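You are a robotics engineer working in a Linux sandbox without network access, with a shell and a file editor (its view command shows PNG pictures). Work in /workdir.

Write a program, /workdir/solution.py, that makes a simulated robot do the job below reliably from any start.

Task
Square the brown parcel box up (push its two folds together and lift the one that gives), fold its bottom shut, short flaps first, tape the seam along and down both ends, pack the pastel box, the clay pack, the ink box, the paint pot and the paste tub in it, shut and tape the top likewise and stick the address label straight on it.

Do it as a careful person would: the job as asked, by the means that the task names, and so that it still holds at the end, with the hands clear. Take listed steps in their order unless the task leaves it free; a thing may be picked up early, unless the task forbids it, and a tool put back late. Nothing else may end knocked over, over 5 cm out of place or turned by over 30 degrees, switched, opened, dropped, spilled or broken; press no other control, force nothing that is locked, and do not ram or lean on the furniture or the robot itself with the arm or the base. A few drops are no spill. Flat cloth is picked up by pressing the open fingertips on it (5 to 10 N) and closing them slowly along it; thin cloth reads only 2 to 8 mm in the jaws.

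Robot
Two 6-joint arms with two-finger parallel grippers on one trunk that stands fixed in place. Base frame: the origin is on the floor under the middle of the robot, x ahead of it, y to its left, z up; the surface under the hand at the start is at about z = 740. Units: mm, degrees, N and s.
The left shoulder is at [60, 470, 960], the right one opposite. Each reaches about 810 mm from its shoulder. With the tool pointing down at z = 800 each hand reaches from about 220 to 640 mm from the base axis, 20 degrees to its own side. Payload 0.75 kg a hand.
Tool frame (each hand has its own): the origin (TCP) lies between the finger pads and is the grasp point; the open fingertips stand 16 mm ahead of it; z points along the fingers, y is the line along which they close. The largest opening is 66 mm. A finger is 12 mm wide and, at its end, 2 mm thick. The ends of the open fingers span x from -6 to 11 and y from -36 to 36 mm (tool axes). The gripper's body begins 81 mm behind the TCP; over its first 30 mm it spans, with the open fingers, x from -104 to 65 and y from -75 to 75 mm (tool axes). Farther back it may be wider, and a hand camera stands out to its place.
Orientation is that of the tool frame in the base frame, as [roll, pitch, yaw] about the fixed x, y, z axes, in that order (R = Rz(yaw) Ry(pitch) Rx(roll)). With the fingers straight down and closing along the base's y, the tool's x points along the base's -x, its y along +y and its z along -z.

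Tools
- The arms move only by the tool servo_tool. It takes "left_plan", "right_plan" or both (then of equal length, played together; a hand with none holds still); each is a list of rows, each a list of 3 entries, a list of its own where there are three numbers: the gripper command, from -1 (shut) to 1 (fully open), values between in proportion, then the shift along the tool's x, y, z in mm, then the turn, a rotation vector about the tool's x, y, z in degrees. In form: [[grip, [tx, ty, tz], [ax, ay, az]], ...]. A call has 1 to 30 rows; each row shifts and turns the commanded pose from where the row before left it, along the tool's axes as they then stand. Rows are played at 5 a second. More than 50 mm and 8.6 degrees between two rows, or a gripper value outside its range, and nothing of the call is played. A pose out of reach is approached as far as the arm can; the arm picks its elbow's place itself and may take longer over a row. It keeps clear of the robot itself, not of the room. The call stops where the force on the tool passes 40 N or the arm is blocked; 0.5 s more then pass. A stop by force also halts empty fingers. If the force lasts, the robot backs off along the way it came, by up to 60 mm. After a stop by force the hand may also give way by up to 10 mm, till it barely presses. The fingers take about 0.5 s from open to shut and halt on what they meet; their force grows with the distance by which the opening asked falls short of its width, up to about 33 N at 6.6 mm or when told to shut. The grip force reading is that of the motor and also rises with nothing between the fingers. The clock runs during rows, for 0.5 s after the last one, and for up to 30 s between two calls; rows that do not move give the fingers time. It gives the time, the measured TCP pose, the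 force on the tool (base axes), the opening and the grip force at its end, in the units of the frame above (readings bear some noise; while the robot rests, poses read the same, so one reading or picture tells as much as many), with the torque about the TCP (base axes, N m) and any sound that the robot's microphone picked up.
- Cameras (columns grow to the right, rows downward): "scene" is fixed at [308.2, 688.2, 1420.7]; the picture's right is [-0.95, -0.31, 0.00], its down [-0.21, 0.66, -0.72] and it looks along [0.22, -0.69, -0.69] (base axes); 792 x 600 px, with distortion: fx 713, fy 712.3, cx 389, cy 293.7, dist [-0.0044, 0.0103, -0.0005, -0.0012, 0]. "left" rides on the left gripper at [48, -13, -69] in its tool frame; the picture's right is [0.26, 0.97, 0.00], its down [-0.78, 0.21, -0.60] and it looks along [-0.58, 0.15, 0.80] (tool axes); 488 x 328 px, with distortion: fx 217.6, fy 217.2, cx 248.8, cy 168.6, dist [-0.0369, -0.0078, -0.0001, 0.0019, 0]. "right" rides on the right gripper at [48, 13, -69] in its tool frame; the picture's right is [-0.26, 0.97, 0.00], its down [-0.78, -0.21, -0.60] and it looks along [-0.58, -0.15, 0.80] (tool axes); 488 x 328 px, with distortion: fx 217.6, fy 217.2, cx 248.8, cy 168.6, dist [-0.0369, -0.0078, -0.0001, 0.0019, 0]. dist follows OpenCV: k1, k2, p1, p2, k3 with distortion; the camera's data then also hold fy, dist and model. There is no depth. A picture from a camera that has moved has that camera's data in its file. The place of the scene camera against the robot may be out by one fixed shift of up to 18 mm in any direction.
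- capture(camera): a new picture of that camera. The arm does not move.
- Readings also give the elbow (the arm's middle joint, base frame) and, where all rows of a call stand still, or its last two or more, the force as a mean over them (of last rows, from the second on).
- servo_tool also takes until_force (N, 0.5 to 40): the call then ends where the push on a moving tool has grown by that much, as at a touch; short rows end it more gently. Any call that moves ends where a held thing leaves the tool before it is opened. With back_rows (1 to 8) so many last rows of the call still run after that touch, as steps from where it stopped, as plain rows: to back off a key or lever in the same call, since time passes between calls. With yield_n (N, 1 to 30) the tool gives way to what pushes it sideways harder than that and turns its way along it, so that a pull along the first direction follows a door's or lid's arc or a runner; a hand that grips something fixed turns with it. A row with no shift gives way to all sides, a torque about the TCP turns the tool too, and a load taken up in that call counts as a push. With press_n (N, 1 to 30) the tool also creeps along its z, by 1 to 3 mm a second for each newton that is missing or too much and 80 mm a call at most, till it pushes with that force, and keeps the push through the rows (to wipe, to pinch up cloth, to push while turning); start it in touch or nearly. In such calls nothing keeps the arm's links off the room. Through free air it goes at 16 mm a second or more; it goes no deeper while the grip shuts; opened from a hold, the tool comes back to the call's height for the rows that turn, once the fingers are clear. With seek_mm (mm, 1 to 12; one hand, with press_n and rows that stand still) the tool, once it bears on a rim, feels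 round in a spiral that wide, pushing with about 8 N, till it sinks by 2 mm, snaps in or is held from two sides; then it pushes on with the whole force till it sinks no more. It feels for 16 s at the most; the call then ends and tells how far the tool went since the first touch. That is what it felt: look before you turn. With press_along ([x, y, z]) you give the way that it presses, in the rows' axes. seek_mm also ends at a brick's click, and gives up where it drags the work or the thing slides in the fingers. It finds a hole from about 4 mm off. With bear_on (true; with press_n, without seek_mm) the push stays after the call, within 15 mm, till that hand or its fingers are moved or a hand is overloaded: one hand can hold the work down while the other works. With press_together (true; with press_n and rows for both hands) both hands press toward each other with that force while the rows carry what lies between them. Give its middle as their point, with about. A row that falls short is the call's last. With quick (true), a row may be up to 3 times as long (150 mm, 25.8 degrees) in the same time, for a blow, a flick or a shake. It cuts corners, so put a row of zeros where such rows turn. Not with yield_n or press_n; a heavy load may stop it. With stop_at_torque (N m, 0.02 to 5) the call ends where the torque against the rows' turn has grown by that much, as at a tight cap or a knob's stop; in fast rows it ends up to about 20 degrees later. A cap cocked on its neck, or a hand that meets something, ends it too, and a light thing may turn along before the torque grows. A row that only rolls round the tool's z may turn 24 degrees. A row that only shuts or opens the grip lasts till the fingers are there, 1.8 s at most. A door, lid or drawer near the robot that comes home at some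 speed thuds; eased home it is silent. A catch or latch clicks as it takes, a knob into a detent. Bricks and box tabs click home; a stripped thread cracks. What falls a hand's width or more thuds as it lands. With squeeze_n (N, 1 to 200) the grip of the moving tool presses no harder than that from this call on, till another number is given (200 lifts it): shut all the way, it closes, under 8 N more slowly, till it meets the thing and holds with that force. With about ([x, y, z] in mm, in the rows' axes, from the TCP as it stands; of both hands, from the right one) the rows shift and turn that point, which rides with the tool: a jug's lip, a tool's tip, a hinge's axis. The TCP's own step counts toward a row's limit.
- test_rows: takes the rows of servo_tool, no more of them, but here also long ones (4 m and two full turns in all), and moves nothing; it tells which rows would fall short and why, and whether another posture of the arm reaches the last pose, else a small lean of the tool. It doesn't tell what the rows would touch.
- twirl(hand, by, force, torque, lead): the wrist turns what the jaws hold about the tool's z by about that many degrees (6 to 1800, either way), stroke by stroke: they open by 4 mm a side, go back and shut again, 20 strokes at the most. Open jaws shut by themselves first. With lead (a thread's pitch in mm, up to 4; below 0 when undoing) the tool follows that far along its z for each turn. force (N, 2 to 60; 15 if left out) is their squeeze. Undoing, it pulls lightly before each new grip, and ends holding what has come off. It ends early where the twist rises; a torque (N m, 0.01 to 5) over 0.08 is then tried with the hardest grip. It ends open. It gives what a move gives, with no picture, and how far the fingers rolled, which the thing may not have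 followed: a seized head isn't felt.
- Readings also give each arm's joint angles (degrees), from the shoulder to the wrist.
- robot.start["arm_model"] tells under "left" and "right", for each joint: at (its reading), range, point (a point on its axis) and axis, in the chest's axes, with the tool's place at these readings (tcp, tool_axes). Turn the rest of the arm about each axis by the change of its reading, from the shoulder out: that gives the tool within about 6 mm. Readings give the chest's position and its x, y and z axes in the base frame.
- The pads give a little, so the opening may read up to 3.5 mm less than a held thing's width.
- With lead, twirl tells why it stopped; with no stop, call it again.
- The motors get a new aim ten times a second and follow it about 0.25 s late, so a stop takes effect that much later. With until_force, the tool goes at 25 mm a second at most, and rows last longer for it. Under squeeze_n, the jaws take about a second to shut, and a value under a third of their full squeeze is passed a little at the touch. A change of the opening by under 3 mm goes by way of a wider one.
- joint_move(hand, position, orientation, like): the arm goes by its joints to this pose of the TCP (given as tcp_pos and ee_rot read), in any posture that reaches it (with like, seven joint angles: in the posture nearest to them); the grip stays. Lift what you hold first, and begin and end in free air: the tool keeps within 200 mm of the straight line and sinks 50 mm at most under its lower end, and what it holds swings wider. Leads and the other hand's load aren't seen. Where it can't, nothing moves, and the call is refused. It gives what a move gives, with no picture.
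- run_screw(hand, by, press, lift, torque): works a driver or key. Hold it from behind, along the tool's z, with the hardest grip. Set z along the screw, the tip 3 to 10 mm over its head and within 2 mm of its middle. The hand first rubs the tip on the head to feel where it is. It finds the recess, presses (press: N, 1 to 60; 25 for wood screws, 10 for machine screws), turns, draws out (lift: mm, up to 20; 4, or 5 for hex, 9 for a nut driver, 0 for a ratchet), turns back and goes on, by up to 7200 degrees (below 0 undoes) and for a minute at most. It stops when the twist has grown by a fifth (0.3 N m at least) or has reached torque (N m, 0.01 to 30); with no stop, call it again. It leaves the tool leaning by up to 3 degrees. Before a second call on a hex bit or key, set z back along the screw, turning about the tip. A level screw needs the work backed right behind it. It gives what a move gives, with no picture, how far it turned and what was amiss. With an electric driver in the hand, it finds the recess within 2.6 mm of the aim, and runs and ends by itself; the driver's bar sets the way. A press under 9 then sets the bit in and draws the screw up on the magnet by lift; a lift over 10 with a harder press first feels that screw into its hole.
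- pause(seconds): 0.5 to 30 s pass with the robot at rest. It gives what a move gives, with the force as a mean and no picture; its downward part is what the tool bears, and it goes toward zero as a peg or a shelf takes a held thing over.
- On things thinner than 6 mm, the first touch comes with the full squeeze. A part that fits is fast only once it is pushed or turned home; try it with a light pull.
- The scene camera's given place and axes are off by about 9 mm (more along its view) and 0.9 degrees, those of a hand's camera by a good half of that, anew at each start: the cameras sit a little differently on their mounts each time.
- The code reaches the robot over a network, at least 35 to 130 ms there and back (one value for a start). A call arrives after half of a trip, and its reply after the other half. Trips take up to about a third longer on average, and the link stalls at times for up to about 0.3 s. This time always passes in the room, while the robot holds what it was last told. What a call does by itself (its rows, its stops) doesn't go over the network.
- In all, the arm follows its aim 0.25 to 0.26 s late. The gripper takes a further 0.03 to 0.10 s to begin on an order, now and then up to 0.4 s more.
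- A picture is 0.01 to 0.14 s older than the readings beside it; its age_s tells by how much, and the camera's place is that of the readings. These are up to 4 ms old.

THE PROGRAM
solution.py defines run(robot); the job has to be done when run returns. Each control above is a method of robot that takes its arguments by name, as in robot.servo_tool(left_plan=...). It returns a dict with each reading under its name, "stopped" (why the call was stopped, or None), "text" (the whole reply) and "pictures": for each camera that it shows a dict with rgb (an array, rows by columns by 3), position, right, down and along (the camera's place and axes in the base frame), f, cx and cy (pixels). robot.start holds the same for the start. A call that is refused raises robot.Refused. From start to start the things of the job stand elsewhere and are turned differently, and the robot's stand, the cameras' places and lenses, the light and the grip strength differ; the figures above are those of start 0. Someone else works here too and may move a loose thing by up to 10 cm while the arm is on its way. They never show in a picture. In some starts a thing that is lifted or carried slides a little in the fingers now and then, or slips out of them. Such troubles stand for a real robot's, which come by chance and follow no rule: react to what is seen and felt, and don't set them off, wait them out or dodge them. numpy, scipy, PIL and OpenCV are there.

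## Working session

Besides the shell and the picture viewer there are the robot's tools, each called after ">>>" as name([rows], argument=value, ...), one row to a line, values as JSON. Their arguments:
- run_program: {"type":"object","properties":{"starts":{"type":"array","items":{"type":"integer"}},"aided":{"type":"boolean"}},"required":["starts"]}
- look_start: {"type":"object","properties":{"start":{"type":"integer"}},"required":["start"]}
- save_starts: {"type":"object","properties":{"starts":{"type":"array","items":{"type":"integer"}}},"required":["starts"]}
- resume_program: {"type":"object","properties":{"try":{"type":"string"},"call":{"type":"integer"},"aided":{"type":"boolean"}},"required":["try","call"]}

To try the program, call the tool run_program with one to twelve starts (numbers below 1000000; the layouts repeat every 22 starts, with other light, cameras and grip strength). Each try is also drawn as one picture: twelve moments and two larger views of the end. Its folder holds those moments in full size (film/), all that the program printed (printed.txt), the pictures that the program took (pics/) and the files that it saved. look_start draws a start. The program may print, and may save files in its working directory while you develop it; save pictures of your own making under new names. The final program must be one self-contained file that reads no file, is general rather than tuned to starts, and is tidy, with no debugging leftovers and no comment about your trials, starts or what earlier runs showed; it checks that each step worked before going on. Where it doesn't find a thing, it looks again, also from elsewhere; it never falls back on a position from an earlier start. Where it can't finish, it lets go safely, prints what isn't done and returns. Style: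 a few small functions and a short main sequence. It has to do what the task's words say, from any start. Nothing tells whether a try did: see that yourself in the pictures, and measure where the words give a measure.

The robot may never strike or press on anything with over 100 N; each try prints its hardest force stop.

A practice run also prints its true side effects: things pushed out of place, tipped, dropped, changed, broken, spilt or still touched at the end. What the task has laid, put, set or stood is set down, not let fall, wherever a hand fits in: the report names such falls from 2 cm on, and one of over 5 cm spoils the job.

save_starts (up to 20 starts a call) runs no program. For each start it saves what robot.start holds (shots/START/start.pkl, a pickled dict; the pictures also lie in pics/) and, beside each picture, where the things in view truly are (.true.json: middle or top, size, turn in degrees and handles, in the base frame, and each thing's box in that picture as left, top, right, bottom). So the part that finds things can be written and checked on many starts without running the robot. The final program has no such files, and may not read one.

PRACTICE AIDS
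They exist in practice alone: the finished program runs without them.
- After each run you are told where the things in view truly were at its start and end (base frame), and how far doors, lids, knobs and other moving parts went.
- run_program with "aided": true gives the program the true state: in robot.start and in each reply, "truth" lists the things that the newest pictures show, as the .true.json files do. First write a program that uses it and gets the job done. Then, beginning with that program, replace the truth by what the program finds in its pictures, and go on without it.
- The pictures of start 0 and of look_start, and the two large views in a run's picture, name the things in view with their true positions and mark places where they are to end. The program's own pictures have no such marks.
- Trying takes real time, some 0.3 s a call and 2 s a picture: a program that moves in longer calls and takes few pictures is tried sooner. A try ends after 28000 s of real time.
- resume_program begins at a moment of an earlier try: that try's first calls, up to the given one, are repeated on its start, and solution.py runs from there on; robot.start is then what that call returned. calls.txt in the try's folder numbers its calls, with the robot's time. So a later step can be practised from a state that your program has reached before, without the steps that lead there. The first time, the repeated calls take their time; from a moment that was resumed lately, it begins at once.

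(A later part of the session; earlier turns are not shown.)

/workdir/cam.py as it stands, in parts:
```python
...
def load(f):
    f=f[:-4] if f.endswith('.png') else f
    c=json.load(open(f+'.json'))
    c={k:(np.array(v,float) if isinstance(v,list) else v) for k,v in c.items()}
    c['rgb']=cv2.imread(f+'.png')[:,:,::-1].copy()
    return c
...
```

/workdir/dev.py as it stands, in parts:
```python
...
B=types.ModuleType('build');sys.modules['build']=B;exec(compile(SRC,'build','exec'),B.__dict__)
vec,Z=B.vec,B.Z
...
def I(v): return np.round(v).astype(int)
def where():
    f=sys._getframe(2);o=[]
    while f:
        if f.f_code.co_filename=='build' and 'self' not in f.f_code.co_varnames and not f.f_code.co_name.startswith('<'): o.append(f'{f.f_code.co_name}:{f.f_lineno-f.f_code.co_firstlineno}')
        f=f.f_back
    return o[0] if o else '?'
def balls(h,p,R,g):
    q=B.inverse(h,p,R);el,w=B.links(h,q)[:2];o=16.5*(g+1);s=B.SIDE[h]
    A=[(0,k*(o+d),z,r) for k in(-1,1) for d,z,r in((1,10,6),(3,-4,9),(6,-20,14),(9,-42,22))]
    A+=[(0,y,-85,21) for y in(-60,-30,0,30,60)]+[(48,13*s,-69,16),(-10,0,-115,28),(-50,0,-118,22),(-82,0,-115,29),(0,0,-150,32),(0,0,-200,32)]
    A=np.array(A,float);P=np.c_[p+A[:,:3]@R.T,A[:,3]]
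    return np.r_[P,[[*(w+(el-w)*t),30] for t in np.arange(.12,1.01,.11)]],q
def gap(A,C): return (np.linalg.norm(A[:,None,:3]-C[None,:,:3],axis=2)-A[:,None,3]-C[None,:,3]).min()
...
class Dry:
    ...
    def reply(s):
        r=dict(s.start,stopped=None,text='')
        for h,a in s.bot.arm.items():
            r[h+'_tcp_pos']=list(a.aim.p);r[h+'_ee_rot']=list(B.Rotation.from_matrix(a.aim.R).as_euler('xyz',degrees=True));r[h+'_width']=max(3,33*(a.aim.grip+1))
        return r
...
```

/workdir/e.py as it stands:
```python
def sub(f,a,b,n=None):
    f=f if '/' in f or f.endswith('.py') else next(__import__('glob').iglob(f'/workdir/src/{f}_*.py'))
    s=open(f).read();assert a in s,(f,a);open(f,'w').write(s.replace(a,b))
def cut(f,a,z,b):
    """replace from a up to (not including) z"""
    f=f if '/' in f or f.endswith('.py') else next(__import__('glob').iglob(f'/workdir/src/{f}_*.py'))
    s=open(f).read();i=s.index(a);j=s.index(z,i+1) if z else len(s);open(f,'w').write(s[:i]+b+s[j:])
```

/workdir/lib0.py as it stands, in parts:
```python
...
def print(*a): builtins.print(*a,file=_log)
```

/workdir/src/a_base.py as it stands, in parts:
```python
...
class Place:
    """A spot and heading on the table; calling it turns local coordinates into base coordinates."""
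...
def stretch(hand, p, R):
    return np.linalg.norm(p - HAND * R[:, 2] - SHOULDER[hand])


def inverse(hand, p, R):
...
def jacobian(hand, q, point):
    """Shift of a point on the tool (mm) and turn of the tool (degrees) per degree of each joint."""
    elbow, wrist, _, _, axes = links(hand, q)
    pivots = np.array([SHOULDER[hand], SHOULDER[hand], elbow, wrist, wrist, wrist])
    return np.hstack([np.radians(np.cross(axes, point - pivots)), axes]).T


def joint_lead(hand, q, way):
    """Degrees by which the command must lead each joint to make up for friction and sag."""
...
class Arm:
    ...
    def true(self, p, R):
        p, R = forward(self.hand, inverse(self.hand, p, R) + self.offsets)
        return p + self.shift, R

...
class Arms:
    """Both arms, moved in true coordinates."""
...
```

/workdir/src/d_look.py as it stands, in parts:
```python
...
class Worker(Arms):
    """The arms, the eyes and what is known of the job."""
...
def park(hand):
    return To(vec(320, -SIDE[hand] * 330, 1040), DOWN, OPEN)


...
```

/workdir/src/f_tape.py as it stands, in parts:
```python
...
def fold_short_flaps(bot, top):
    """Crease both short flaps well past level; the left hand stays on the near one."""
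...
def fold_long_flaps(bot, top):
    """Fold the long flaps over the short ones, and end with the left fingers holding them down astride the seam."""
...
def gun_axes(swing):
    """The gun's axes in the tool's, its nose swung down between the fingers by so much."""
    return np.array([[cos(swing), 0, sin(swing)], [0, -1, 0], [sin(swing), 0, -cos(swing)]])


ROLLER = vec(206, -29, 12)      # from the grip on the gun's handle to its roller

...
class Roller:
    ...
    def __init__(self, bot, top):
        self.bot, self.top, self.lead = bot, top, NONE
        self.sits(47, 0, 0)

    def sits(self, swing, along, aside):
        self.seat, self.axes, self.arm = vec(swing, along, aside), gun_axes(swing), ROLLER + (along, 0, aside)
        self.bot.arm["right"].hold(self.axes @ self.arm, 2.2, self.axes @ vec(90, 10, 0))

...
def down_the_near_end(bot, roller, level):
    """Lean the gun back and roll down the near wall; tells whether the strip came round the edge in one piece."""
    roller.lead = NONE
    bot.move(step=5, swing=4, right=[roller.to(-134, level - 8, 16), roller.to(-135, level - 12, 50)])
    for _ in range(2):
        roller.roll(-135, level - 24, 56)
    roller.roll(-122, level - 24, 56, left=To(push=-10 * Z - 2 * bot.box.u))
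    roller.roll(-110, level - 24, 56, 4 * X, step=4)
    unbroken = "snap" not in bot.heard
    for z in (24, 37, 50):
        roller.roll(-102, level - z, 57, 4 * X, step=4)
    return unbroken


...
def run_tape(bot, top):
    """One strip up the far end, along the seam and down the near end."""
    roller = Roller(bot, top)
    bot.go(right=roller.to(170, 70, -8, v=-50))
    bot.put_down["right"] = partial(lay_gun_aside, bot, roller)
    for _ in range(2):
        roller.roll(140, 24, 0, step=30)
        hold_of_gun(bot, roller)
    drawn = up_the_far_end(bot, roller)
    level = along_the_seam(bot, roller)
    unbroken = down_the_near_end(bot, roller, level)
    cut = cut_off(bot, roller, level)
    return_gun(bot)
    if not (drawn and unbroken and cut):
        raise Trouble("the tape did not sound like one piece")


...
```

View /workdir/v/a.png

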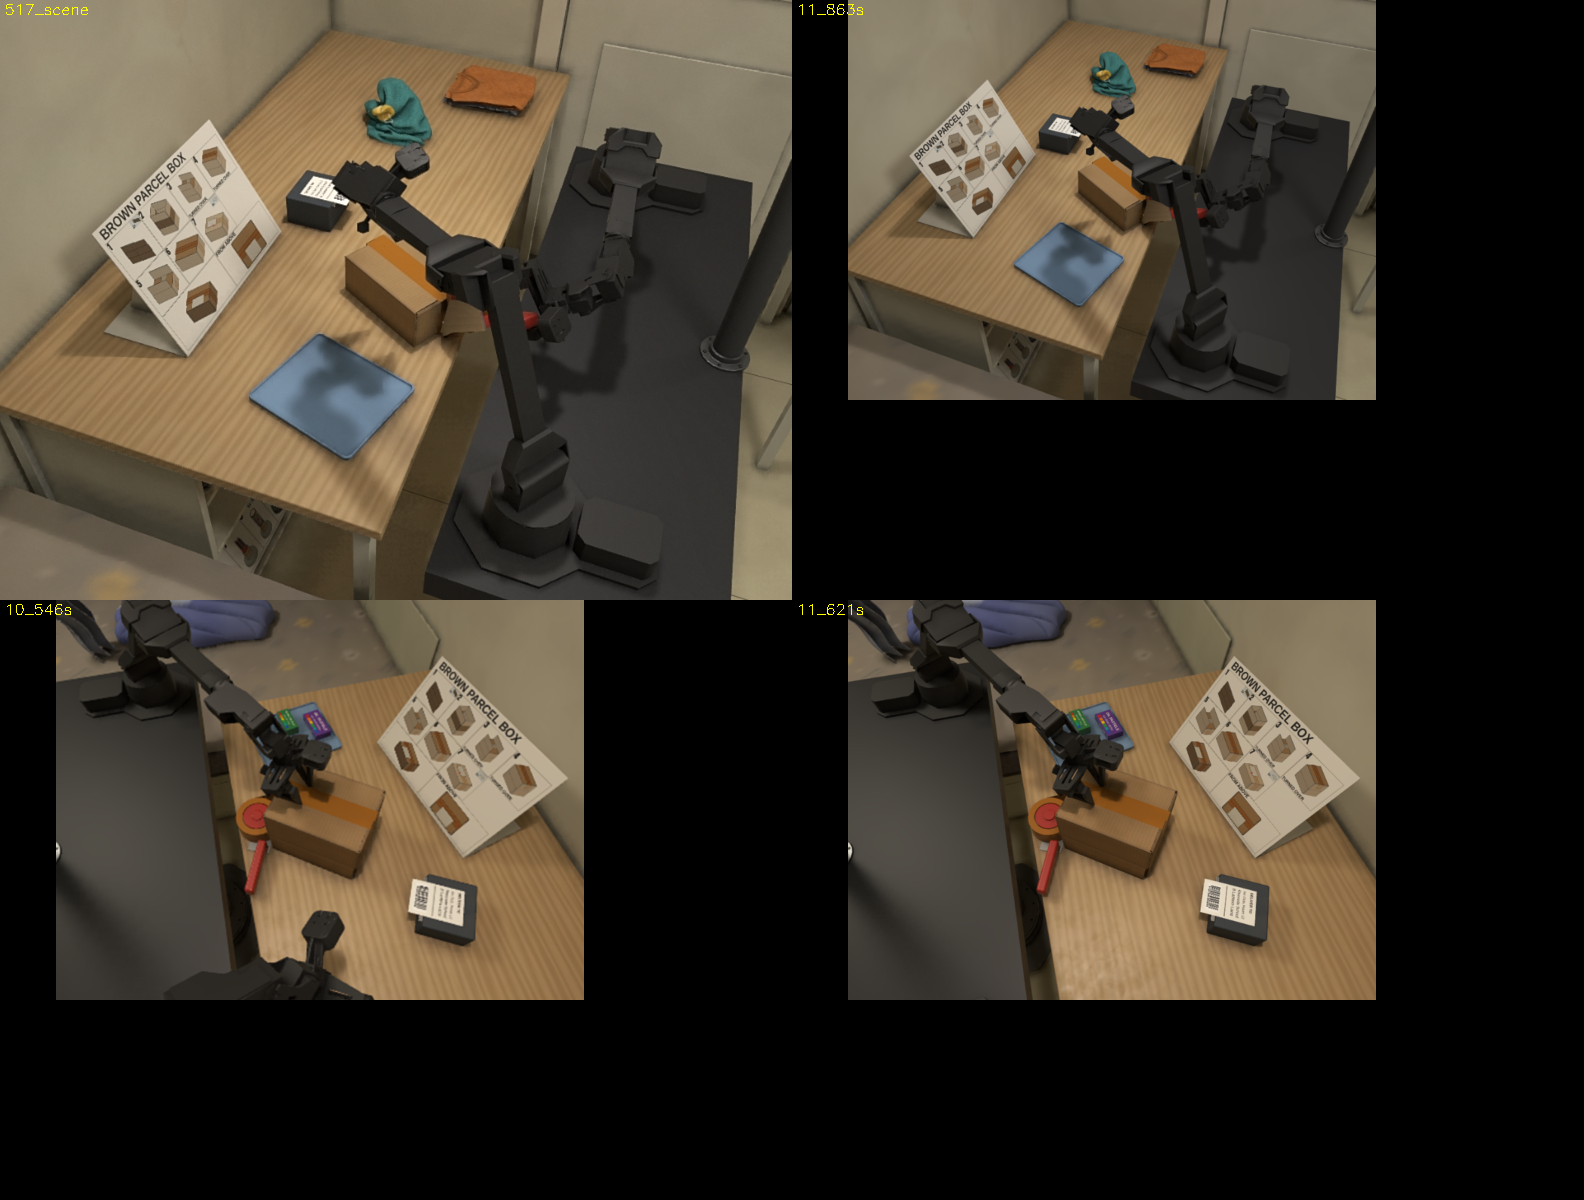

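```bash
cd /workdir; cat src/e_box.py; cat > t11.py <<'E'
from dev import *
def pose(box,top,u,z,lean,swing,v=0,along=-12):
    R=box.R@B.Ry(-lean)@B.ON_END;return box(u,v,top+z)-R@(B.ROLLER+(along,0,0)),R@B.gun_axes(swing)
def ghost(h,p,R):
    q=B.inverse(h,p,R);J=B.jacobian(h,q,p);J=np.vstack([np.degrees(J[:3])/1000,J[3:]]);tau=np.radians(B.joint_lead(h,q,1)-B.joint_lead(h,q,0))*B.STIFFNESS
    import itertools
    return max(np.linalg.norm(np.linalg.solve(J.T,tau*s)[:3]) for s in itertools.product((-1,1),repeat=6))
if __name__=='__main__':
  for name,bx,top in(('bot',(413,-61,-38),176),('top',(404,-21,-33),95),('top',(413,-61,-38),95),('top',(430,-90,-33),95)):
    box=B.Place(*bx)
    for sw in(15,30,40,49,60):
        o=f'{name}{bx} sw{sw}'
        for u,z,l in((140,24,0),(110,-46,-6),(99,24,-6),(-135,-10,57),(-127,-45,57),(-135,-10,68),(-127,-45,68)):
            p,R=pose(box,top,u,z,l,sw);o+=f' {B.stretch("right",p,R):.0f}/{ghost("right",p,R):.0f}'
        print(o,I(B.inverse('right',p,R)),I(p),round((lambda P:(P[:,2]-P[:,3]).min())(balls('right',p,R,-.3)[0])))
E
python3 t11.py
```

```text
# ---------------------------------------------------------------- opening the box

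FOLDING = Place(403, -66, -38)      # where the box stands to have its bottom shut


def corner(p, R, grip=None, push=None, side=1):
    """The way point that puts a corner of the shut fingertips at p."""
    return tip(p - 6 * side * R[:, 0], R, grip, push)


def slide_flat(bot, goal):
    """Press a fingertip of each hand on the flat box and take it along."""
    def fingertips(place, left, right, push=NONE):
        return {"left": tip(place(-60, 80, left), place.lean(-12, 18, 50), SHUT, push),
                "right": tip(place(-20, -200, right), place.lean(0, -8, 90), SHUT, push)}
    bot.go(**fingertips(bot.box, 130, 130))
    bot.move(**fingertips(bot.box, 17, 23))
    bot.lower(HANDS, 24, 2.5)
    heights = [bot.fingertip(hand)[2] - TABLE - 2 for hand in HANDS]
    path = [fingertips(Place(*pose), *heights, -6 * Z) for pose in np.linspace(bot.box.pose, goal, 5)]
    bot.move(step=10, swing=3, **together(*path))
    for _ in range(2):
        bot.move(step=6, **{hand: To(bot.aim(hand).p + (path[-1][hand].p - bot.pose(hand)[0]) * (.7, .7, 0)) for hand in HANDS})
    bot.move(step=10, **{hand: To(bot.pose(hand)[0] + 25 * Z, push=NONE) for hand in HANDS})
    bot.move(**fingertips(Place(*goal), 130, 130))


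def make_room(bot):
    """slide the flat box to where both hands can work on it"""
    gun = bot.gun.pose
    goal = vec(465, np.clip(gun[1] + 385, -25, max(5, bot.box.pose[1]) + 10), -np.clip((505 - gun[0]) / 5, 0, 15))
    for _ in range(4):
        if bot.box.near(goal, 13, 5):
            return
        attempt(bot, slide_flat, goal)
        find_flat_box(bot, Place(*goal)(0, -80, 0))
    if not bot.box.near(goal, 30, 10):
        raise Trouble("the flat box does not slide")


def crack_open(bot):
    """Push the two folds together and lift the right one, which is the one that gives."""
    box, u = bot.box, -8
    left, right = box.lean(0, 10, 90), box.lean(0, -24, 90)
    bot.go(left=tip(box(u, 130, 130), left, SHUT), right=corner(box(u, -290, 130), right, SHUT))
    bot.move(left=tip(box(u, 127, 20), left), right=corner(box(u, -290, 20), right))
    bot.settle(*HANDS)
    bot.move(step=4, left=tip(box(u, 127, -8), left), right=corner(box(u, -290, -4), right))
    low = box.local(bot.fingertip("right") + 6 * right[:, 0])[2] + 2.5
    bot.move(right=corner(box(u, -290, low + 2), right))
    bot.move(step=3, right=corner(box(u, -275, low), right))
    bot.settle("right")
    for angle, force in ((2, 7), (6, 11), (11, 10), (18, 6), (28, 3), (40, 1.5), (52, 1), (62, 1)):
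        fold = box(u, -115 - 160 * cos(angle), low + 160 * (sin(angle) - sin(2)))
        bot.move(step=6, right=corner(fold, right, push=force * box.v), left=To(push=(1 - force) * box.v - force / 2 * Z))
    bot.move(step=12, right=[corner(box(u, -248, 113), right, push=NONE), corner(box(u, -290, 120), right)], left=To(push=NONE))
    bot.move(left=tip(box(u, 150, 150), left), right=corner(box(u, -290, 200), right))


def bend_over(bot):
    """Pin the lower wall by its flap and swing the other walls past upright, to break the creases in."""
    box, u = bot.box, -8
    steep, left, right = box.R @ Rz(-22) @ Ry(-36) @ DOWN, box.R @ Rz(-22) @ Ry(-48) @ DOWN, box.lean(0, -24, 90)

    def wall(angle, force=0):
        v, z = (-115 - 160 * cos(angle), 160 * sin(angle) - 17) if angle <= 80 else (
            -110 - 140 * cos(angle) - 3.4 * sin(angle), 3.4 + 140 * sin(angle) - 3.4 * cos(angle))
        return corner(box(u, v, z), right, push=force * box.v, side=-1)
    bot.go(left=corner(box(-150, -30, 180), steep, SHUT), right=corner(box(u, -290, 160), right, SHUT, side=-1))
    bot.move(left=corner(box(-152, -55, 18), steep), right=corner(box(u, -282, 20), right, side=-1))
    bot.settle(*HANDS)
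    bot.move(step=6, left=[corner(box(-135, -58, 11), left), corner(box(-115, -60, 9), left), corner(box(-113, -60, -6), left, push=-3 * Z)])
    bot.move(step=6, right=wall(13, 4))
    bot.move(step=10, right=[wall(*at) for at in ((25, 3), (40, 2), (60, 1.5), (80, 1), (100, 1), (112, 1), (124, 1))])
    bot.move(step=15, right=[wall(95), wall(60)])
    bot.move(step=20, right=corner(box(u, -260, 220), right, side=-1),
             left=[corner(box(-116, -60, 15), left, push=NONE), corner(box(-160, -40, 60), left), corner(box(-165, 20, 220), steep)])


def flap_grip(middle, Q, angle, hand, bend, grip=None, back=0):
    """A hand's grip on its long bottom flap, the box turned by Q from lying and the hand tilted outward by bend."""
    side = SIDE[hand]
    along, z = (-80, X) if hand == "left" else (0, Rz(10) @ X)
    hinge = middle + Q @ vec(-46, -side * 80 * cos(angle), side * (80 * sin(angle) + 1.7))
    T = Q @ Ry(side * bend)
    return To(hinge + T @ (vec(-54, along, 0) - back * z), T @ frame(z, y=-Z), grip)


def pinch_flap(bot, hand):
    bot.grip(hand, SHUT)
    if not 1.2 < bot.width(hand) < 8:
        raise Trouble(f"the {hand} hand missed the flap")


def stand_up(bot):
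    """Lift the lying box by its upper bottom flap and stand it on its top flaps."""
    box, angle = bot.box, bot.angle
    middle, place = box(*lying_middle(angle)), Place(425, -50, 0)

    def hold(middle, Q=box.R, bend=20, **how):
        return flap_grip(middle, Q, angle, "right", bend, **how)
    bot.go(left=park("left"), right=hold(middle + 50 * Z, grip=OPEN, back=55))
    bot.move(right=hold(middle - 20 * Z, back=55))
    bot.move(step=12, right=hold(middle - 18 * Z))
    bot.move(step=5, right=hold(middle - 8 * Z))
    pinch_flap(bot, "right")
    bot.move(right=hold(middle + vec(-10, 0, 50)))
    swing = rotvec(box.R.T @ ON_END)
    bot.move(swing=4, right=[hold(place(*at), box.R @ turn(swing * share))
                             for share, at in ((1 / 3, (35, -10, 185)), (2 / 3, (15, -10, 190)), (1, (5, 0, 160)))])
    bot.move(step=5, right=hold(place(0, 0, 138), ON_END, 4))
    bot.lower(["right"], 20, 6, 5)
    bot.grip("right", .6)
    bot.move(right=hold(place(0, 0, 132), ON_END, 4, back=80))
    bot.box = Place(410, -42, 0)


def shear(bot):
    """Take the box by both long bottom flaps, shear it well past square and set it down at the work place."""
    def hold(place, z, angle, hands=HANDS, **how):
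        return {hand: flap_grip(place(0, 0, z), place.R @ ON_END, angle, hand, 6, **how) for hand in hands}
    box, angle, air = bot.box, bot.angle, Place(400, -20, 0)
    bot.go(**hold(box, 126, angle, grip=.6, back=90))
    bot.settle(*HANDS)
    bot.move(step=12, **hold(box, 121, angle))
    for hand in HANDS:
        pinch_flap(bot, hand)
    bot.move(step=15, **hold(box, 150, angle))
    path = [hold(air, 150, at) for at in (*np.linspace(angle, 148, 7), *np.linspace(148, 92, 6))]
    bot.move(step=15, **together(*path))
    bot.grip("left", .6)
    bot.move(left=[hold(air, 150, 92, back=75)["left"], To(vec(320, 200, 1050))])
    bot.box = FOLDING
    bot.move(swing=4, **hold(bot.box, 146, 90, ["right"]))
    bot.move(step=8, **hold(bot.box, 116, 90, ["right"]))
    bot.grip("right", .6)
    bot.move(**hold(bot.box, 146, 90, ["right"], back=60))


def open_up(bot):
    """push the folds together and lift the one that gives"""
    bot.angle = 0
    for _ in range(6):
        act, angles = (crack_open, (3, 13, 25)) if bot.angle < 7 else (bend_over, (15, 35, 48, 58, 68))
        attempt(bot, act)
        find_tube(bot, LYING_BOX, angles)
        if bot.angle > 40:
            return
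    raise Trouble("the box falls flat again")


def stand_on_end(bot):
    """stand the box on end"""
    for _ in range(3):
        if attempt(bot, stand_up):
            return find_tube(bot, STANDING_BOX, (60, 70, 80))
        find_tube(bot, LYING_BOX, (48, 58, 68))
    raise Trouble("I cannot lift the box")


def square_up(bot):
    """square the box up"""
    for _ in range(4):
        attempt(bot, shear)
        find_tube(bot, STANDING_BOX, (65, 75, 85))
        if bot.angle > 76 and bot.box.near(FOLDING.pose, 30, 12):
            return
    raise Trouble("the box does not stay square")
bot(413, -61, -38) sw15 467/19 434/18 458/19 478/21 467/20 489/22 480/21 [  94   38   86 -106   59   59] [187 131 971] 902
bot(413, -61, -38) sw30 506/22 471/20 500/21 525/25 512/24 536/27 526/26 [ 96  44  71 -87  69  42] [187 131 971] 910
bot(413, -61, -38) sw40 537/26 500/22 532/25 559/33 545/29 570/38 560/34 [ 96  51  56 -79  79  32] [187 131 971] 914
bot(413, -61, -38) sw49 566/34 529/25 562/32 590/55 576/41 601/105 591/58 [ 96  60  37 -74  89  21] [187 131 971] 918
bot(413, -61, -38) sw60 602/112 565/34 598/78 627/168029975961440544 614/76307805747398144 639/213327345515273440 628/69923967727555848 [ 96  72  11 -72 103   9] [187 131 971] 922
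top(404, -21, -33) sw15 461/20 442/19 453/19 476/21 471/21 492/22 489/22 [  95   49   84 -114   59   69] [162 150 890] 821
top(404, -21, -33) sw30 495/22 471/20 489/21 518/25 511/24 535/28 531/27 [ 98  54  69 -92  66  50] [162 150 890] 829
top(404, -21, -33) sw40 523/25 497/22 518/24 550/31 542/29 568/37 563/35 [ 98  60  55 -81  75  39] [162 150 890] 833
top(404, -21, -33) sw49 550/30 524/25 546/29 580/45 572/39 599/83 593/63 [ 98  68  35 -74  85  27] [162 150 890] 837
top(404, -21, -33) sw60 585/49 559/33 582/45 617/50390612220431528 608/101579713719443440 636/119701955441952192 630/119852830491282912 [ 98  79  11 -71  98  15] [162 150 890] 841
top(413, -61, -38) sw15 433/18 412/18 425/18 467/21 462/20 485/22 482/22 [  94   48   86 -111   62   69] [187 131 890] 821
top(413, -61, -38) sw30 468/20 442/19 461/19 511/24 503/23 530/27 525/26 [ 96  53  71 -91  69  52] [187 131 890] 829
top(413, -61, -38) sw40 496/21 469/20 491/21 543/29 535/27 563/35 557/33 [ 96  58  57 -81  77  41] [187 131 890] 833
top(413, -61, -38) sw49 524/24 496/22 520/24 573/40 564/35 593/63 587/52 [ 96  66  40 -74  87  30] [187 131 890] 837
top(413, -61, -38) sw60 559/32 531/26 556/31 610/398230883147263424 601/102 630/174374896486631776 624/105878324036515424 [ 96  79  11 -71 101  16] [187 131 890] 841
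top(430, -90, -33) sw15 458/19 438/19 448/19 406/18 401/18 421/18 419/18 [  92   40  104 -122   63   81] [188  81 890] 821
top(430, -90, -33) sw30 490/21 466/20 483/21 448/19 440/19 464/20 460/20 [ 95  43  92 -99  66  64] [188  81 890] 829
top(430, -90, -33) sw40 517/24 491/22 511/23 480/21 471/20 496/22 491/22 [ 96  46  83 -87  72  54] [188  81 890] 833
top(430, -90, -33) sw49 543/28 517/24 538/27 510/23 501/23 527/26 521/25 [ 97  50  73 -78  78  46] [188  81 890] 837
top(430, -90, -33) sw60 576/40 550/30 572/38 547/30 538/28 564/35 558/33 [ 96  57  57 -70  89  36] [188  81 890] 841
```

```bash
cd /workdir; cat src/g_pack.py src/h_label.py; cat dry.py; python3 - <<'E'
import json,glob
for n in range(22):
    T={}
    for f in glob.glob(f'shots/{n}/pics/*.true.json'):
        d=json.load(open(f))
        for t in (d if isinstance(d,list) else d.get('things',[])): T[t['name']]=t
    print(n,[(k[-5:],[int(x) for x in t['centre'][:2]],int(t['yaw'])) for k,t in sorted(T.items()) if k in('address label','red tape gun','goods tray')])
print([(k,t.get('size')) for k,t in T.items() if 'box' not in k])
E
```

```text
# ---------------------------------------------------------------- moving the box

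PACKING, SHUTTING = Place(382, 26, -25), Place(408, -22, -32)


def between_hands(place, u, z, roll, pitch=40, off=0, force=0):
    """The open left fingers and the shut right ones on opposite long walls; the left ones steer the box's roll."""
    left = place.R @ frame(vec(0, -cos(pitch), -sin(pitch)), x=Z) @ Rz(roll)
    right = Rz(-8) @ frame(vec(0, cos(35), -sin(35)), x=Z)
    return {"left": tip(place(u, 83.4 + off + 6 * sin(pitch), z), left, OPEN, force * (Z / 16 - place.v)),
            "right": tip(place(u, -86.4 - off, z), right, SHUT, force * (Z / 16 + place.v))}


def clasp(bot, u, z, roll, force):
    box = bot.box
    bot.go(**between_hands(box, u, 190, roll, off=45))
    bot.move(**between_hands(box, u, z, roll, off=15))
    bot.settle(*HANDS)
    bot.move(step=5, **together(between_hands(box, u, z, roll), between_hands(box, u, z, roll, force=force)))


def unclasp(bot, place, u, z, model=OPEN_BOX, height=BOTTOM):
    bot.move(step=8, **between_hands(place, u, z, 180, off=25))
    bot.move(**between_hands(place, u, 230, 180, off=60))
    bot.box = place
    find_box(bot, model, height)


def slide_box(bot, goal, *looks):
    for _ in range(3):
        if bot.box.near(goal.pose, 14, 5):
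            return
        clasp(bot, 0, 55, 180, 6)
        bot.move(step=10, **between_hands(goal, 0, 55, 180, force=6))
        unclasp(bot, goal, 0, 55, *looks)
    raise Trouble("the box does not slide")


def turn_over(bot):
    """turn the box over"""
    air = Place(425, -25, -28)
    clasp(bot, -35, 100, 0, 8)
    bot.move(step=15, swing=4, **together(between_hands(bot.box, -35, 160, 0, force=8), between_hands(air, 0, 175, 0, 0, force=8)))
    bot.move(swing=7.6, **together(*(between_hands(air, 0, 175, roll, 0, force=8) for roll in range(15, 181, 15))))
    bot.move(step=15, swing=4, **between_hands(PACKING, 35, 125, 180, force=8))
    bot.move(step=8, **between_hands(PACKING, 35, 61, 180, force=8))
    unclasp(bot, PACKING, 35, 61)
    slide_box(bot, PACKING)


# ---------------------------------------------------------------- packing

UPRIGHT = np.diag([1., -1, -1])
OVER_TRAY = vec(510, 305, TABLE + 30)
OVER_GOODS = ((-50, 0, 290, 10), (0, 80, 240, 25), (-100, -20, 245, 25), (30, -20, 280, 15))
BULK = np.array([(0, -60, -85), (0, 60, -85), (-82, 0, -115), (-40, 0, -118), (0, 0, -150), (0, 0, -200), (0, 0, -20)])


def colour_spots(view, good):
    return view.blobs(good.model.colour, good.model.groups(0, 0, 0)[0][:, 2].mean(), OVER_TRAY, 280)


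def find_good(bot, good, first):
    """Look over the tray, and then straight at what seems to be the good, until two pictures agree."""
    def guesses(view):
        return [(*spot, yaw) for spot in colour_spots(view, good) for yaw in range(0, good.symmetry, 15)]
    target, bot.views = OVER_TRAY, []
    for k in range(first, first + 8):
        bot.views = look(bot, target, left=OVER_GOODS[k % 4]) + bot.views[:3]
        found = bot.eyes.locate(bot.views, good.model, guesses, (12, 12, 6))
        if found is not None:
            return Place(*found)
        glimpse = bot.eyes.locate(bot.views[:1], good.model, guesses, (12, 12, 6), 1, 6)
        if glimpse is not None:
            target = vec(glimpse[0], max(glimpse[1], 250), OVER_TRAY[2])
        elif k % 4 == 3:
            target = OVER_TRAY + vec(90, 0, 0) * (-1) ** (first + k // 4)
    raise Trouble(f"I cannot find the {good.name}")


def grip_on(good, place, R):
    return place(0, 0, TRAY + good.size[2] - good.depth) - 14 * R[:, 2]


def choose_grip(good, place, others, box):
    """The tool axes that reach the good with least roll, clear of the others and the box, and turn least on the way."""
    options, packed = [], inverse("left", *over_spot(box, good, 1, 60)[:2])[5]
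    for k in range(0, 360, good.symmetry):
        for roll in range(-30, 31, 6):
            R = Rz(place.yaw + k) @ Rx(roll) @ Ry(good.tool[1]) @ UPRIGHT
            p = grip_on(good, place, R)
            if min(margin("left", p, R), margin("left", p - 80 * R[:, 2], R), margin("left", p + 100 * Z, R)) > 6:
                parts = p + np.array([(52, -13, -60), (0, 36, 10), (0, -36, 10)]) @ R.T
                room = min([max(np.hypot(*(part - top)[:2]) - 35, part[2] - top[2]) for part in parts for top in others] + [20])
                bulk = box.local(p + np.vstack([BULK, BULK - 80 * Z]) @ R.T)
                gap = np.linalg.norm(np.maximum(np.abs(bulk) - (114, 84, BOTTOM), 0), axis=1).min() - 28
                options.append((abs(roll) + abs(inverse("left", p, R)[5] - packed) / 30 - room - 1.5 * min(gap, 25), R))
    if not options:
        raise Trouble(f"the {good.name} is out of reach")
    return min(options, key=lambda option: option[0])[1]


def pick_good(bot, good, others, first_look):
    """Grip a good after a close last look, and lift it."""
    place = find_good(bot, good, first_look)
    tops = [vec(*spot, TABLE + TRAY + other.size[2]) for other in others for view in bot.views for spot in colour_spots(view, other)[:1]]
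    R = choose_grip(good, place, tops, bot.box)
    p = grip_on(good, place, R) - 80 * R[:, 2]
    bot.go(left=To(p + 90 * Z, eased("left", p + 90 * Z, R), OPEN))
    bot.move(left=To(p, R))
    bot.settle("left")
    for back in (45, 0):
        found = bot.eyes.fit(bot.eyes.snap("left"), good.model, [place.pose], (6, 6, 3), 8)
        if found is None:
            raise Trouble(f"the {good.name} is no longer where it was")
        place, R = Place(*found), Rz(found[2] - place.yaw) @ R
        bot.move(step=12, left=To(grip_on(good, place, R) - back * R[:, 2], R))
    bot.settle("left")
    bot.grip("left", SHUT)
    check_hold(bot, good)
    bot.put_down["left"] = partial(put_back, bot, bot.aim("left"))
    bot.move(left=To(bot.aim("left").p + 40 * Z))
    bot.rise("left", 260)
    check_hold(bot, good)


def put_back(bot, grip):
    """Set what the left hand still holds down where it was gripped."""
    if bot.width("left") > 10:
        above = vec(*grip.p[:2], TABLE + 260)
        bot.rise("left", 260)
        bot.go(left=To(above, eased("left", above, grip.R)))
        bot.move(step=15, left=[To(grip.p + 40 * Z, grip.R), grip])
    release(bot, "left")


def check_hold(bot, good):
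    if not -6 < bot.width("left") - good.size[1] < 4:
        raise Trouble(f"the {good.name} is not in the fingers")


def over_spot(box, good, share, z):
    """The way point that holds a good z over the box's floor, and this share of the way from the middle to its spot."""
    R = box.R @ Rz(good.tool[0]) @ Ry(good.tool[1]) @ UPRIGHT
    p = box(share * good.spot[0], share * good.spot[1], 6 + z + good.size[2] - good.depth) - 14 * R[:, 2]
    return To(p, within_reach("left", p, R, 9))


WAY_IN = ((.45, 188), (.5, 140), (.72, 100), (.9, 60), (.97, 32))


def watch_box(bot):
    """The right camera checks that the box still stands where it is thought to."""
    found = bot.eyes.fit(bot.eyes.snap("right"), OPEN_BOX, [bot.box.pose], (12, 12, 4))
    if found is None or not bot.box.near(found, 14, 5):
        raise Trouble("the box is no longer where it was")


def put_in(bot, good):
    """Lower a good onto its spot; if it meets something on the way, try again a little to either side."""
    way = [over_spot(bot.box, good, *at) for at in WAY_IN]
    high = way[0].p + vec(-10, 30, 45)
    high = To(high, within_reach("left", high, way[0].R, 9))
    bot.go(left=high)
    bot.move(left=way[0])
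    bot.settle("left")
    bot.move(step=15, left=way[1:])
    bot.settle("left")
    for share in (1, 1.1, .9):
        bot.move(step=6, left=[over_spot(bot.box, good, share, z) for z in (30, 0)])
        if (bot.pose("left")[0] - bot.aim("left").p)[2] < 11:
            break
    else:
        raise Trouble(f"the {good.name} does not reach the floor of the box")
    check_hold(bot, good)
    del bot.put_down["left"]
    bot.grip("left", min(1, (good.size[1] + 12) / 33 - 1))
    bot.move(step=15, left=[*way[::-1], high])


def pack_good(bot, good, others, first_look):
    pick_good(bot, good, others, first_look)
    watch_box(bot)
    put_in(bot, good)


def stand_by(bot):
    bot.go(right=viewpoint("right", bot.box(0, 0, 370) + vec(-40, -310, 0), bot.box(0, 0, 120), 80))


def look_inside(bot):
    return look(bot, bot.box(0, 0, 30), left=(-25, 25, 320, -65))[0]


def pack(bot):
    """pack the goods"""
    stand_by(bot)
    for k, good in enumerate(GOODS):
        for tries in range(5):
            if attempt(bot, pack_good, good, GOODS[k + 1:], tries, hands=["left"]):
                break
            find_box(bot, OPEN_BOX, BOTTOM)
            stand_by(bot)
        else:
            raise Trouble(f"I cannot get the {good.name} into the box")
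    look_inside(bot)


def to_shutting(bot):
    """slide the packed box to where both hands can shut it"""
    find_box(bot, OPEN_BOX, BOTTOM)
    slide_box(bot, SHUTTING)


# ---------------------------------------------------------------- the label

LABELLING = Place(390, 42, -7)      # where the parcel is out of the way of the peeling hand
PEELING = ((-117, 0, 125), (-102, 0, 90), (-58, 0, 85), (-72, 0, 90), (-107, 0, 106), (-160, 0, 150), (-175, 0, 215))


def find_label(bot):
    target = vec(670, -230, TABLE + 75)

    def guesses(view):
        return [(*spot, yaw) for spot in view.blobs("white", target[2], target, 230) for yaw in range(-45, 46, 15)]
    rounds = [{"right": spot} for spot in ((-110, 10, 230, -15), (-130, 70, 200, -30), (-60, -70, 220, -15), (-140, 0, 190, -25))]
    return Place(*find(bot, "label", LABEL, guesses, (12, 12, 6), target, rounds))


def level_grip(yaw, pitch=25):
    return Rz(yaw) @ frame(vec(cos(pitch), 0, -sin(pitch)), y=-Z)


def label_skew(label):
    """The angle between hand and label at which the wrist can follow the peeling."""
    return max(range(-32, 1, 2), key=lambda skew: skew / 20 + min(7, *(
        margin("right", label(*point), level_grip(label.yaw + skew)) for point in PEELING)))


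def take_label(bot):
    """Pinch the label's free end and peel it off the feeder."""
    label = find_label(bot)
    bot.skew = label_skew(label)
    bot.go(right=To(label(-150, 0, 220), level_grip(label.yaw + bot.skew), .1))
    bot.move(right=To(label(*PEELING[0])))
    found = bot.eyes.fit(bot.eyes.snap("right"), LABEL)
    if found is None:
        raise Trouble("the label is no longer where it was")
    path = [To(Place(*found)(*point), level_grip(found[2] + bot.skew)) for point in PEELING]
    for point in path[1:3]:
        bot.move(step=10, right=point)
        bot.settle("right")
    bot.grip("right", SHUT)
    bot.move(step=6, right=path[3:5])
    bot.move(step=15, right=path[5:])


def label_in_hand(bot, view):
    """The heading of the label that droops from the right fingers, and how far left of them it sits; or None."""
    p = bot.pose("right")[0]

    def sheet(yaw, aside, along, droop, roll):
        points = [(along + s * cos(25 + droop * s / 114), aside + side * 38, -s * sin(25 + droop * s / 114))
                  for s in range(0, 115, 38) for side in (-1, 1)]
        return [p + np.array(points) @ (Rz(yaw) @ Rx(roll)).T]
    found = bot.eyes.fit(view, Model(sheet, "white", .2, .42), [(bot.box.yaw, 0, 0, 12, 0)], (6, 6, 5, 4, 1.5))
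    return None if found is None else found[:2]


def bring_label(bot):
    """Take the label and hold it over the lid, and see how it has to be turned to lie straight."""
    take_label(bot)
    bot.go(right=To(bot.box(-33, -39, TOP + 100), level_grip(bot.box.yaw + bot.skew)))
    for spot in ((20, 60, 190, -70), (60, 100, 170, -90), (-10, 110, 200, -60)):
        seen = label_in_hand(bot, look(bot, bot.box(20, -39, TOP + 70), left=spot)[0])
        if seen is not None:
            askew = seen[0] - bot.box.yaw
            bot.skew, bot.aside = bot.skew - askew + np.clip(askew, -2, 2), seen[1]
            return
    raise Trouble("the label is not in the fingers")


def stick_label(bot):
    """Let the far end of the label down on the lid, and dab it on with the left hand from there to the near end."""
    box, v, skew = bot.box, -39, bot.skew
    finger = box.lean(-20, 38, 60)

    def hand(u, z):
        return To(box(u, v - bot.aside, TOP + z), level_grip(box.yaw + skew))

    def dab(u, aside=0):
        return [tip(box(u, v + aside, TOP + z), finger, SHUT, -4 * Z * (z < 0)) for z in (18, -2, -2, 18)]
    bot.move(step=10, right=hand(-33, 85))
    bot.settle("right")
    bot.go(left=tip(box(20, 50, TOP + 90), finger, SHUT))
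    bot.move(step=5, right=[hand(-35, 60), hand(-46, 40)])
    bot.move(left=dab(42)[0])
    bot.move(step=6, left=dab(42)[:2])
    bot.move(step=5, right=hand(-54, 16))
    bot.move(step=8, left=dab(42)[3:] + dab(5)[:2])
    bot.grip("right", -.6)
    bot.move(step=5, right=[hand(-70, 20), hand(-86, 32)])
    bot.move(right=[hand(-86, 70), To(box(-70, v - 140, TOP + 140), level_grip(box.yaw + skew, 50))])
    spots = ((-18, 0), (-42, 0), (-42, 24), (0, 24), (42, 24), (42, -24), (0, -24), (-42, -24))
    bot.move(step=8, left=dab(5)[3:] + [point for spot in spots for point in dab(*spot)])
    bot.move(left=To(box(-20, 110, TOP + 130)))


def label(bot):
    """stick the label on straight"""
    slide_box(bot, LABELLING, PARCEL, TOP)
    bot.go(left=park("left"))
    if not any(attempt(bot, bring_label) for _ in range(3)):
        raise Trouble("I cannot get hold of the label")
    stick_label(bot)
    find_box(bot, PARCEL, TOP)
    bot.go(left=park("left"), right=park("right"))
    found = bot.eyes.locate(bot.views, STUCK_LABEL, [(*bot.box(0, -39, 0)[:2], bot.box.yaw)], (10, 10, 5), 1, 8)
    if found is None or abs(found[2] - bot.box.yaw) > 6:
        raise Trouble("the label does not lie straight on the lid")
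import sys;sys.path.insert(0,'/workdir')
from dev import *
L=pickle.load(open('/workdir/layouts.pkl','rb'))
GX={15:459,12:470,9:559}
for n in map(int,sys.argv[1:] or [11]):
    T={k.replace('brown parcel ',''):t for k,t in L[n%22].items()};t=T['box inside'];flat=vec(*(vec(*t['top'])+B.Rz(t['yaw']+90)@vec(40,0,0))[:2],t['yaw']+90);seen=[0]
    def locate(self,views,model,guesses,doubt,agree=2,least=0):
        name=name_of(model);bot=self.arms
        if name=='FLAT_BOX': x=flat if bot.box is None else sys._getframe(3).f_locals['goal']
        elif name=='GUN': x=vec(GX.get(n,496),flat[1]-365,0) if bot.gun is None else bot.gun.pose
        elif name=='LABEL' or any(g.model is model for g in B.GOODS): x=truth_of(name,T)
        else: G=guesses(views[0]) if callable(guesses) else guesses;x=vec(*G[len(G)//2+(len(G)==5 or G[0][-1]==65)])
        self.state=np.append(self.state[:36],x);return x
    B.Eyes.locate=locate;B.Eyes.fit=lambda s,v,m,g=None,*a,**k:s.state[36:] if g is None else g[0];B.Eyes.learn_mount=lambda s,h:True
    B.colour_spots=lambda *a:[];B.check_hold=lambda b,g:True;w0=B.Arms.width;B.Arms.width=lambda s,h:22 if sys._getframe(1).f_code.co_name=='take_gun' else s.reply[h+'_width']
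    if hasattr(B,'hold_of_gun'): B.hold_of_gun=lambda *a:None
    B.View.colours=lambda s,p:np.full((4,3),np.nan)
    for k in('up_the_far_end','cut_off'): setattr(B,k,lambda *a,f=getattr(B,k):f(*a) or True)
    r=Dry(n);print('--',n);make(limit=200)(r);print('sim s',r.rows/5)
0 [('label', [677, -245], -107), (' tray', [492, 316], -66)]
1 [('label', [705, -191], -78)]
2 [('label', [679, -230], -90)]
3 [('label', [617, -337], -100), (' tray', [418, 286], 79)]
4 [('label', [715, -209], -94)]
5 [('label', [682, -229], -84), (' tray', [471, 345], -46)]
6 [('label', [679, -230], -90), (' tray', [441, 330], 63)]
7 [('label', [721, -197], -86), (' tray', [587, 270], -121)]
8 [('label', [692, -167], -68)]
9 [('label', [691, -213], -101), (' tray', [543, 312], -116)]
10 [('label', [679, -230], -90), (' tray', [462, 274], -106)]
11 [('label', [679, -180], -90), (' tray', [550, 335], 19)]
12 [('label', [682, -255], -83)]
13 [('label', [679, -180], -90), (' tray', [520, 290], 123)]
14 [('label', [679, -130], -90), (' tray', [592, 300], 114)]
15 [('label', [684, -272], -108)]
16 [('label', [679, -180], -90), (' tray', [405, 301], 172)]
17 [('label', [623, -315], -120), (' tray', [437, 284], -80)]
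18 [('label', [694, -255], -102), (' tray', [552, 282], -120)]
19 [('label', [679, -230], -90), (' tray', [521, 322], 121)]
20 [('label', [687, -177], -62), (' tray', [432, 307], 18)]
21 [('label', [688, -206], -88), (' tray', [521, 331], 53)]
[('clay pack', [85.0, 40.0, 28.0]), ('paint pot', [40.0, 40.0, 46.0]), ('paste tub', [46.0, 46.0, 36.0]), ('address label', [76.0, 114.0, 0.0]), ('goods tray', [210.0, 240.0, 11.0])]
```

```bash
cd /workdir; cp -r src /tmp/src_091; cat > t12.py <<'E'
from dev import *
import itertools
S=np.array(list(itertools.product((-1,1),repeat=6)))
def ghost(h,p,R):
    q=B.inverse(h,p,R);J=B.jacobian(h,q,p);J=np.vstack([np.degrees(J[:3])/1000,J[3:]]);tau=np.radians(B.joint_lead(h,q,1)-B.joint_lead(h,q,0))*B.STIFFNESS
    return min(999,np.linalg.norm(np.linalg.solve(J.T,(tau*S).T)[:3],axis=0).max())
W={}
def rec(self,points,*more):
    w=where().replace('_flaps','').replace('_the','');now={h:self.aim(h) for h in B.HANDS}
    n=len(next(iter(points.values())))
    for k in sorted({*range(0,n,3),n-1}):
        now.update({h:p[k] for h,p in points.items()});A={h:balls(h,t.p,t.R,t.grip) for h,t in now.items()};c={'arms':gap(A['left'][0],A['right'][0])}
        for h in points:
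            P,q=A[h];m=np.minimum(q-B.LOWEST,B.HIGHEST-q);c[h[0]+'J']=m.min();c[h[0]+'G']=-ghost(h,now[h].p,now[h].R);N=P[P[:,0]-P[:,3]<175]
            if len(N): c['stand']=(N[:,2]-N[:,3]).min()
        for key,v in c.items():
            if v<W.get(key,(1e9,))[0]: W[key]=(round(float(v)),w)
    for h,p in points.items(): a=self.arm[h];a.aim=p[-1];a.q=B.inverse(h,a.aim.p,a.aim.R)
    self.reply=self.robot.reply()
B.Arms.play=rec
for k in('up_the_far_end','cut_off'): setattr(B,k,lambda *a,f=getattr(B,k):f(*a) or True)
B.return_gun=lambda b:None
def ev(pose,top,sw):
    W.clear();r=Dry(1);bot=r.bot=B.Worker(r);bot.box=B.Place(*pose)
    bot.go(left=B.park('left'),right=B.park('right'));W.clear()
    B.fold_short_flaps(bot,top);B.fold_long_flaps(bot,top);a=dict(W);W.clear()
    B.hold_of_gun=lambda b,ro:ro.sits(sw,-12,0);B.SWING=sw
    bot.go(right=B.To(vec(487,-440,1010),B.gun_axes(25)))
    try: B.run_tape(bot,top)
    except B.Trouble as e: print(e)
    print(pose,top,sw,'FOLD',*[f'{k}{abs(v[0]) if "G" in k else v[0]}@{v[1][5:]}' for k,v in sorted(a.items())],'\n     TAPE',*[f'{k}{abs(v[0]) if "G" in k else v[0]}@{v[1]}' for k,v in sorted(W.items())])
if __name__=='__main__':
    for a in sys.argv[1:]: x=eval(a);ev(x[:3],*x[3:])
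E
python3 - <<'E'
from e import *
sub('f','self.sits(47, 0, 0)','self.sits(SWING, -12, 0)')
sub('f','ROLLER = vec(206','SWING = 49\nROLLER = vec(206')
sub('f','level - 12, 50)','level - 12, 60)');sub('f','level - 24, 56','level - 24, 67');sub('f','level - z, 57','level - z, 68')
E
(for a in 413,-61,-38,176,49 413,-61,-38,176,38 413,-61,-32,176,49 413,-61,-32,176,42 405,-80,-36,176,49 ; do NOMALLOC=1 python3 t12.py $a & done; wait)|cat; (for a in 404,-21,-33,95,49 404,-21,-33,95,38 415,-45,-31,95,49 415,-60,-31,95,49 415,-45,-27,95,49 425,-55,-32,95,42; do NOMALLOC=1 python3 t12.py $a & done; wait)|cat; nproc
```

```text
(413, -61, -32) 176 49 FOLD arms18@long:20 lG28@long:38 lJ25@long:27 rG90@short:9 rJ24@short:9 stand951@long:32 
     TAPE arms36@along_seam:11 lG30@along_seam:7 lJ31@cut_off:9 rG94@run_tape:3 rJ1@? stand923@down_near_end:10
(413, -61, -32) 176 42 FOLD arms18@long:20 lG28@long:38 lJ25@long:27 rG90@short:9 rJ24@short:9 stand951@long:32 
     TAPE arms36@along_seam:11 lG30@along_seam:7 lJ31@cut_off:9 rG52@run_tape:3 rJ1@? stand920@down_near_end:10
(413, -61, -38) 176 38 FOLD arms18@long:20 lG27@long:38 lJ19@long:27 rG42@short:9 rJ27@long:32 stand951@long:32 
     TAPE arms36@along_seam:11 lG37@along_seam:7 lJ26@along_seam:8 rG34@down_near_end:5 rJ1@? stand919@down_near_end:10
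(413, -61, -38) 176 49 FOLD arms18@long:20 lG27@long:38 lJ19@long:27 rG42@short:9 rJ27@long:32 stand951@long:32 
     TAPE arms36@along_seam:11 lG37@along_seam:7 lJ26@along_seam:8 rG89@down_near_end:5 rJ1@? stand923@down_near_end:10
(405, -80, -36) 176 49 FOLD arms18@long:20 lG30@long:38 lJ21@long:25 rG38@short:9 rJ28@long:32 stand951@long:32 
     TAPE arms36@along_seam:11 lG37@along_seam:7 lJ26@along_seam:8 rG45@run_tape:3 rJ1@? stand923@down_near_end:10
(415, -45, -31) 95 49 FOLD arms18@long:20 lG24@long:38 lJ19@long:25 rG47@short:9 rJ22@short:10 stand870@long:32 
     TAPE arms36@along_seam:11 lG25@cut_off:9 lJ22@along_seam:7 rG40@run_tape:3 rJ1@? stand842@down_near_end:10
(425, -55, -32) 95 42 FOLD arms18@long:20 lG26@long:38 lJ20@long:27 rG48@short:9 rJ22@short:10 stand870@long:32 
     TAPE arms36@along_seam:11 lG28@cut_off:9 lJ23@along_seam:8 rG31@run_tape:3 rJ1@? stand839@down_near_end:10
(415, -45, -27) 95 49 FOLD arms18@long:20 lG25@long:38 lJ24@long:27 rG79@short:9 rJ17@short:9 stand870@long:32 
     TAPE arms36@along_seam:11 lG25@up_far_end:4 lJ21@along_seam:7 rG66@run_tape:3 rJ1@? stand842@down_near_end:10
(404, -21, -33) 95 49 FOLD arms18@long:20 lG21@long:38 lJ14@long:27 rG42@short:9 rJ20@long:32 stand870@long:32 
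     TAPE arms36@along_seam:11 lG23@cut_off:9 lJ19@along_seam:7 rG75@down_near_end:5 rJ1@? stand842@down_near_end:10
(415, -60, -31) 95 49 FOLD arms18@long:20 lG26@long:38 lJ22@long:27 rG42@short:9 rJ23@long:32 stand870@long:32 
     TAPE arms36@along_seam:11 lG27@along_seam:7 lJ23@along_seam:7 rG38@run_tape:3 rJ1@? stand842@down_near_end:10
(404, -21, -33) 95 38 FOLD arms18@long:20 lG21@long:38 lJ14@long:27 rG42@short:9 rJ20@long:32 stand870@long:32 
     TAPE arms36@along_seam:11 lG23@cut_off:9 lJ19@along_seam:7 rG34@down_near_end:5 rJ1@? stand838@down_near_end:10
2
```

```bash
cd /workdir; python3 - <<'E'
from e import *
sub('f','roller.to(170, 70, -8, v=-50)','roller.to(160, 66, -2, v=-60)')
sub('t12.py',"    try: B.run_tape","    W.clear()\n    try: B.run_tape")
sub('t12.py',"c[h[0]+'G']=","c[h[0]+'G'+'n'*('near' in w)]=")
E
(for a in 403,-90,-37,176,50 403,-100,-37,176,50 403,-100,-39,176,50 403,-90,-37,176,53 ; do NOMALLOC=1 python3 t12.py $a ; done )& (for a in 403,-90,-37,95,50 405,-70,-33,95,50 400,-60,-32,95,50 400,-75,-32,95,53; do NOMALLOC=1 python3 t12.py $a; done); wait; for d in runs/0[6-9]*; do [ -f $d/log.txt ] && grep -m1 "fit GUN" $d/log.txt | sed "s/.* x\[/$(( ${d##*start} % 22 )) /; s/\].*//"; done | sort -n | awk '!s[$1]++' | tr '\n' ';'
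```

```text
(403, -90, -37) 176 50 FOLD arms18@long:20 lG32@long:38 lJ21@long:27 rG33@short:9 rJ27@long:32 stand951@long:32 
     TAPE arms36@along_seam:11 lG42@along_seam:7 lGn37@down_near_end:6 lJ24@cut_off:9 rG32@cut_off:4 rGn37@down_near_end:5 rJ8@run_tape:3 stand923@down_near_end:10
(403, -90, -37) 95 50 FOLD arms18@long:20 lG29@long:38 lJ19@long:25 rG26@short:9 rJ18@long:32 stand870@long:32 
     TAPE arms36@along_seam:11 lG34@along_seam:7 lGn33@down_near_end:6 lJ19@cut_off:8 rG30@cut_off:4 rGn34@down_near_end:5 rJ8@run_tape:3 stand842@down_near_end:10
(405, -70, -33) 95 50 FOLD arms18@long:20 lG26@long:38 lJ21@long:25 rG32@short:9 rJ21@long:32 stand870@long:32 
     TAPE arms36@along_seam:11 lG28@along_seam:7 lGn27@down_near_end:6 lJ24@cut_off:8 rG28@cut_off:4 rGn31@down_near_end:5 rJ8@run_tape:3 stand842@down_near_end:10
(403, -100, -37) 176 50 FOLD arms18@long:20 lG35@long:38 lJ21@long:27 rG32@short:9 rJ28@long:32 stand951@long:32 
     TAPE arms36@along_seam:11 lG48@along_seam:7 lGn41@down_near_end:6 lJ22@cut_off:9 rG29@run_tape:6 rGn33@down_near_end:5 rJ8@run_tape:3 stand923@down_near_end:10
(400, -60, -32) 95 50 FOLD arms18@long:20 lG25@long:38 lJ21@long:27 rG33@short:9 rJ21@long:32 stand859@long:32 
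     TAPE arms36@along_seam:11 lG25@cut_off:9 lGn25@down_near_end:6 lJ22@along_seam:7 rG29@cut_off:4 rGn32@down_near_end:5 rJ8@run_tape:3 stand842@down_near_end:10
(403, -100, -39) 176 50 FOLD arms18@long:20 lG35@long:38 lJ18@long:25 rG30@short:9 rJ26@long:32 stand951@long:32 
     TAPE arms36@along_seam:11 lG56@along_seam:7 lGn45@down_near_end:6 lJ20@cut_off:9 rG33@cut_off:4 rGn39@down_near_end:5 rJ8@run_tape:3 stand923@down_near_end:10
(400, -75, -32) 95 53 FOLD arms18@long:20 lG27@long:38 lJ23@long:25 rG31@short:9 rJ21@long:32 stand859@long:32 
     TAPE arms36@along_seam:11 lG27@up_far_end:13 lGn27@down_near_end:6 lJ23@along_seam:7 rG28@cut_off:4 rGn31@down_near_end:5 rJ8@run_tape:3 stand843@down_near_end:10
(403, -90, -37) 176 53 FOLD arms18@long:20 lG32@long:38 lJ21@long:27 rG33@short:9 rJ27@long:32 stand951@long:32 
     TAPE arms36@along_seam:11 lG42@along_seam:7 lGn37@down_near_end:6 lJ24@cut_off:9 rG35@cut_off:4 rGn44@down_near_end:5 rJ8@run_tape:3 stand924@down_near_end:10
0 498.7 -425.1 -3. ;1 543.8 -383. -15.3;2 497.1 -442.1 0.6;3 461.8 -521.4 7.6;4 505.7 -416.5 3.7;5 506.8 -424.5 -16.9;6 496.1 -429.2 -1.5;7 556.9 -371.4 -1.9;8 474.4 -362.2 10.6;9 464.7 -429.8 -4.9;10 500.7 -447.6 4.9;12 457.4 -425.8 17.5;13 494.6 -382.3 -7.6;14 495. -329.4 -2. ;15 477.3 -474.6 2.5;16 493.1 -393.7 0.8;17 426.2 -478.9 -6.9;20 497.8 -345.3 4. ;21 527.2 -420. 4.8;
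```

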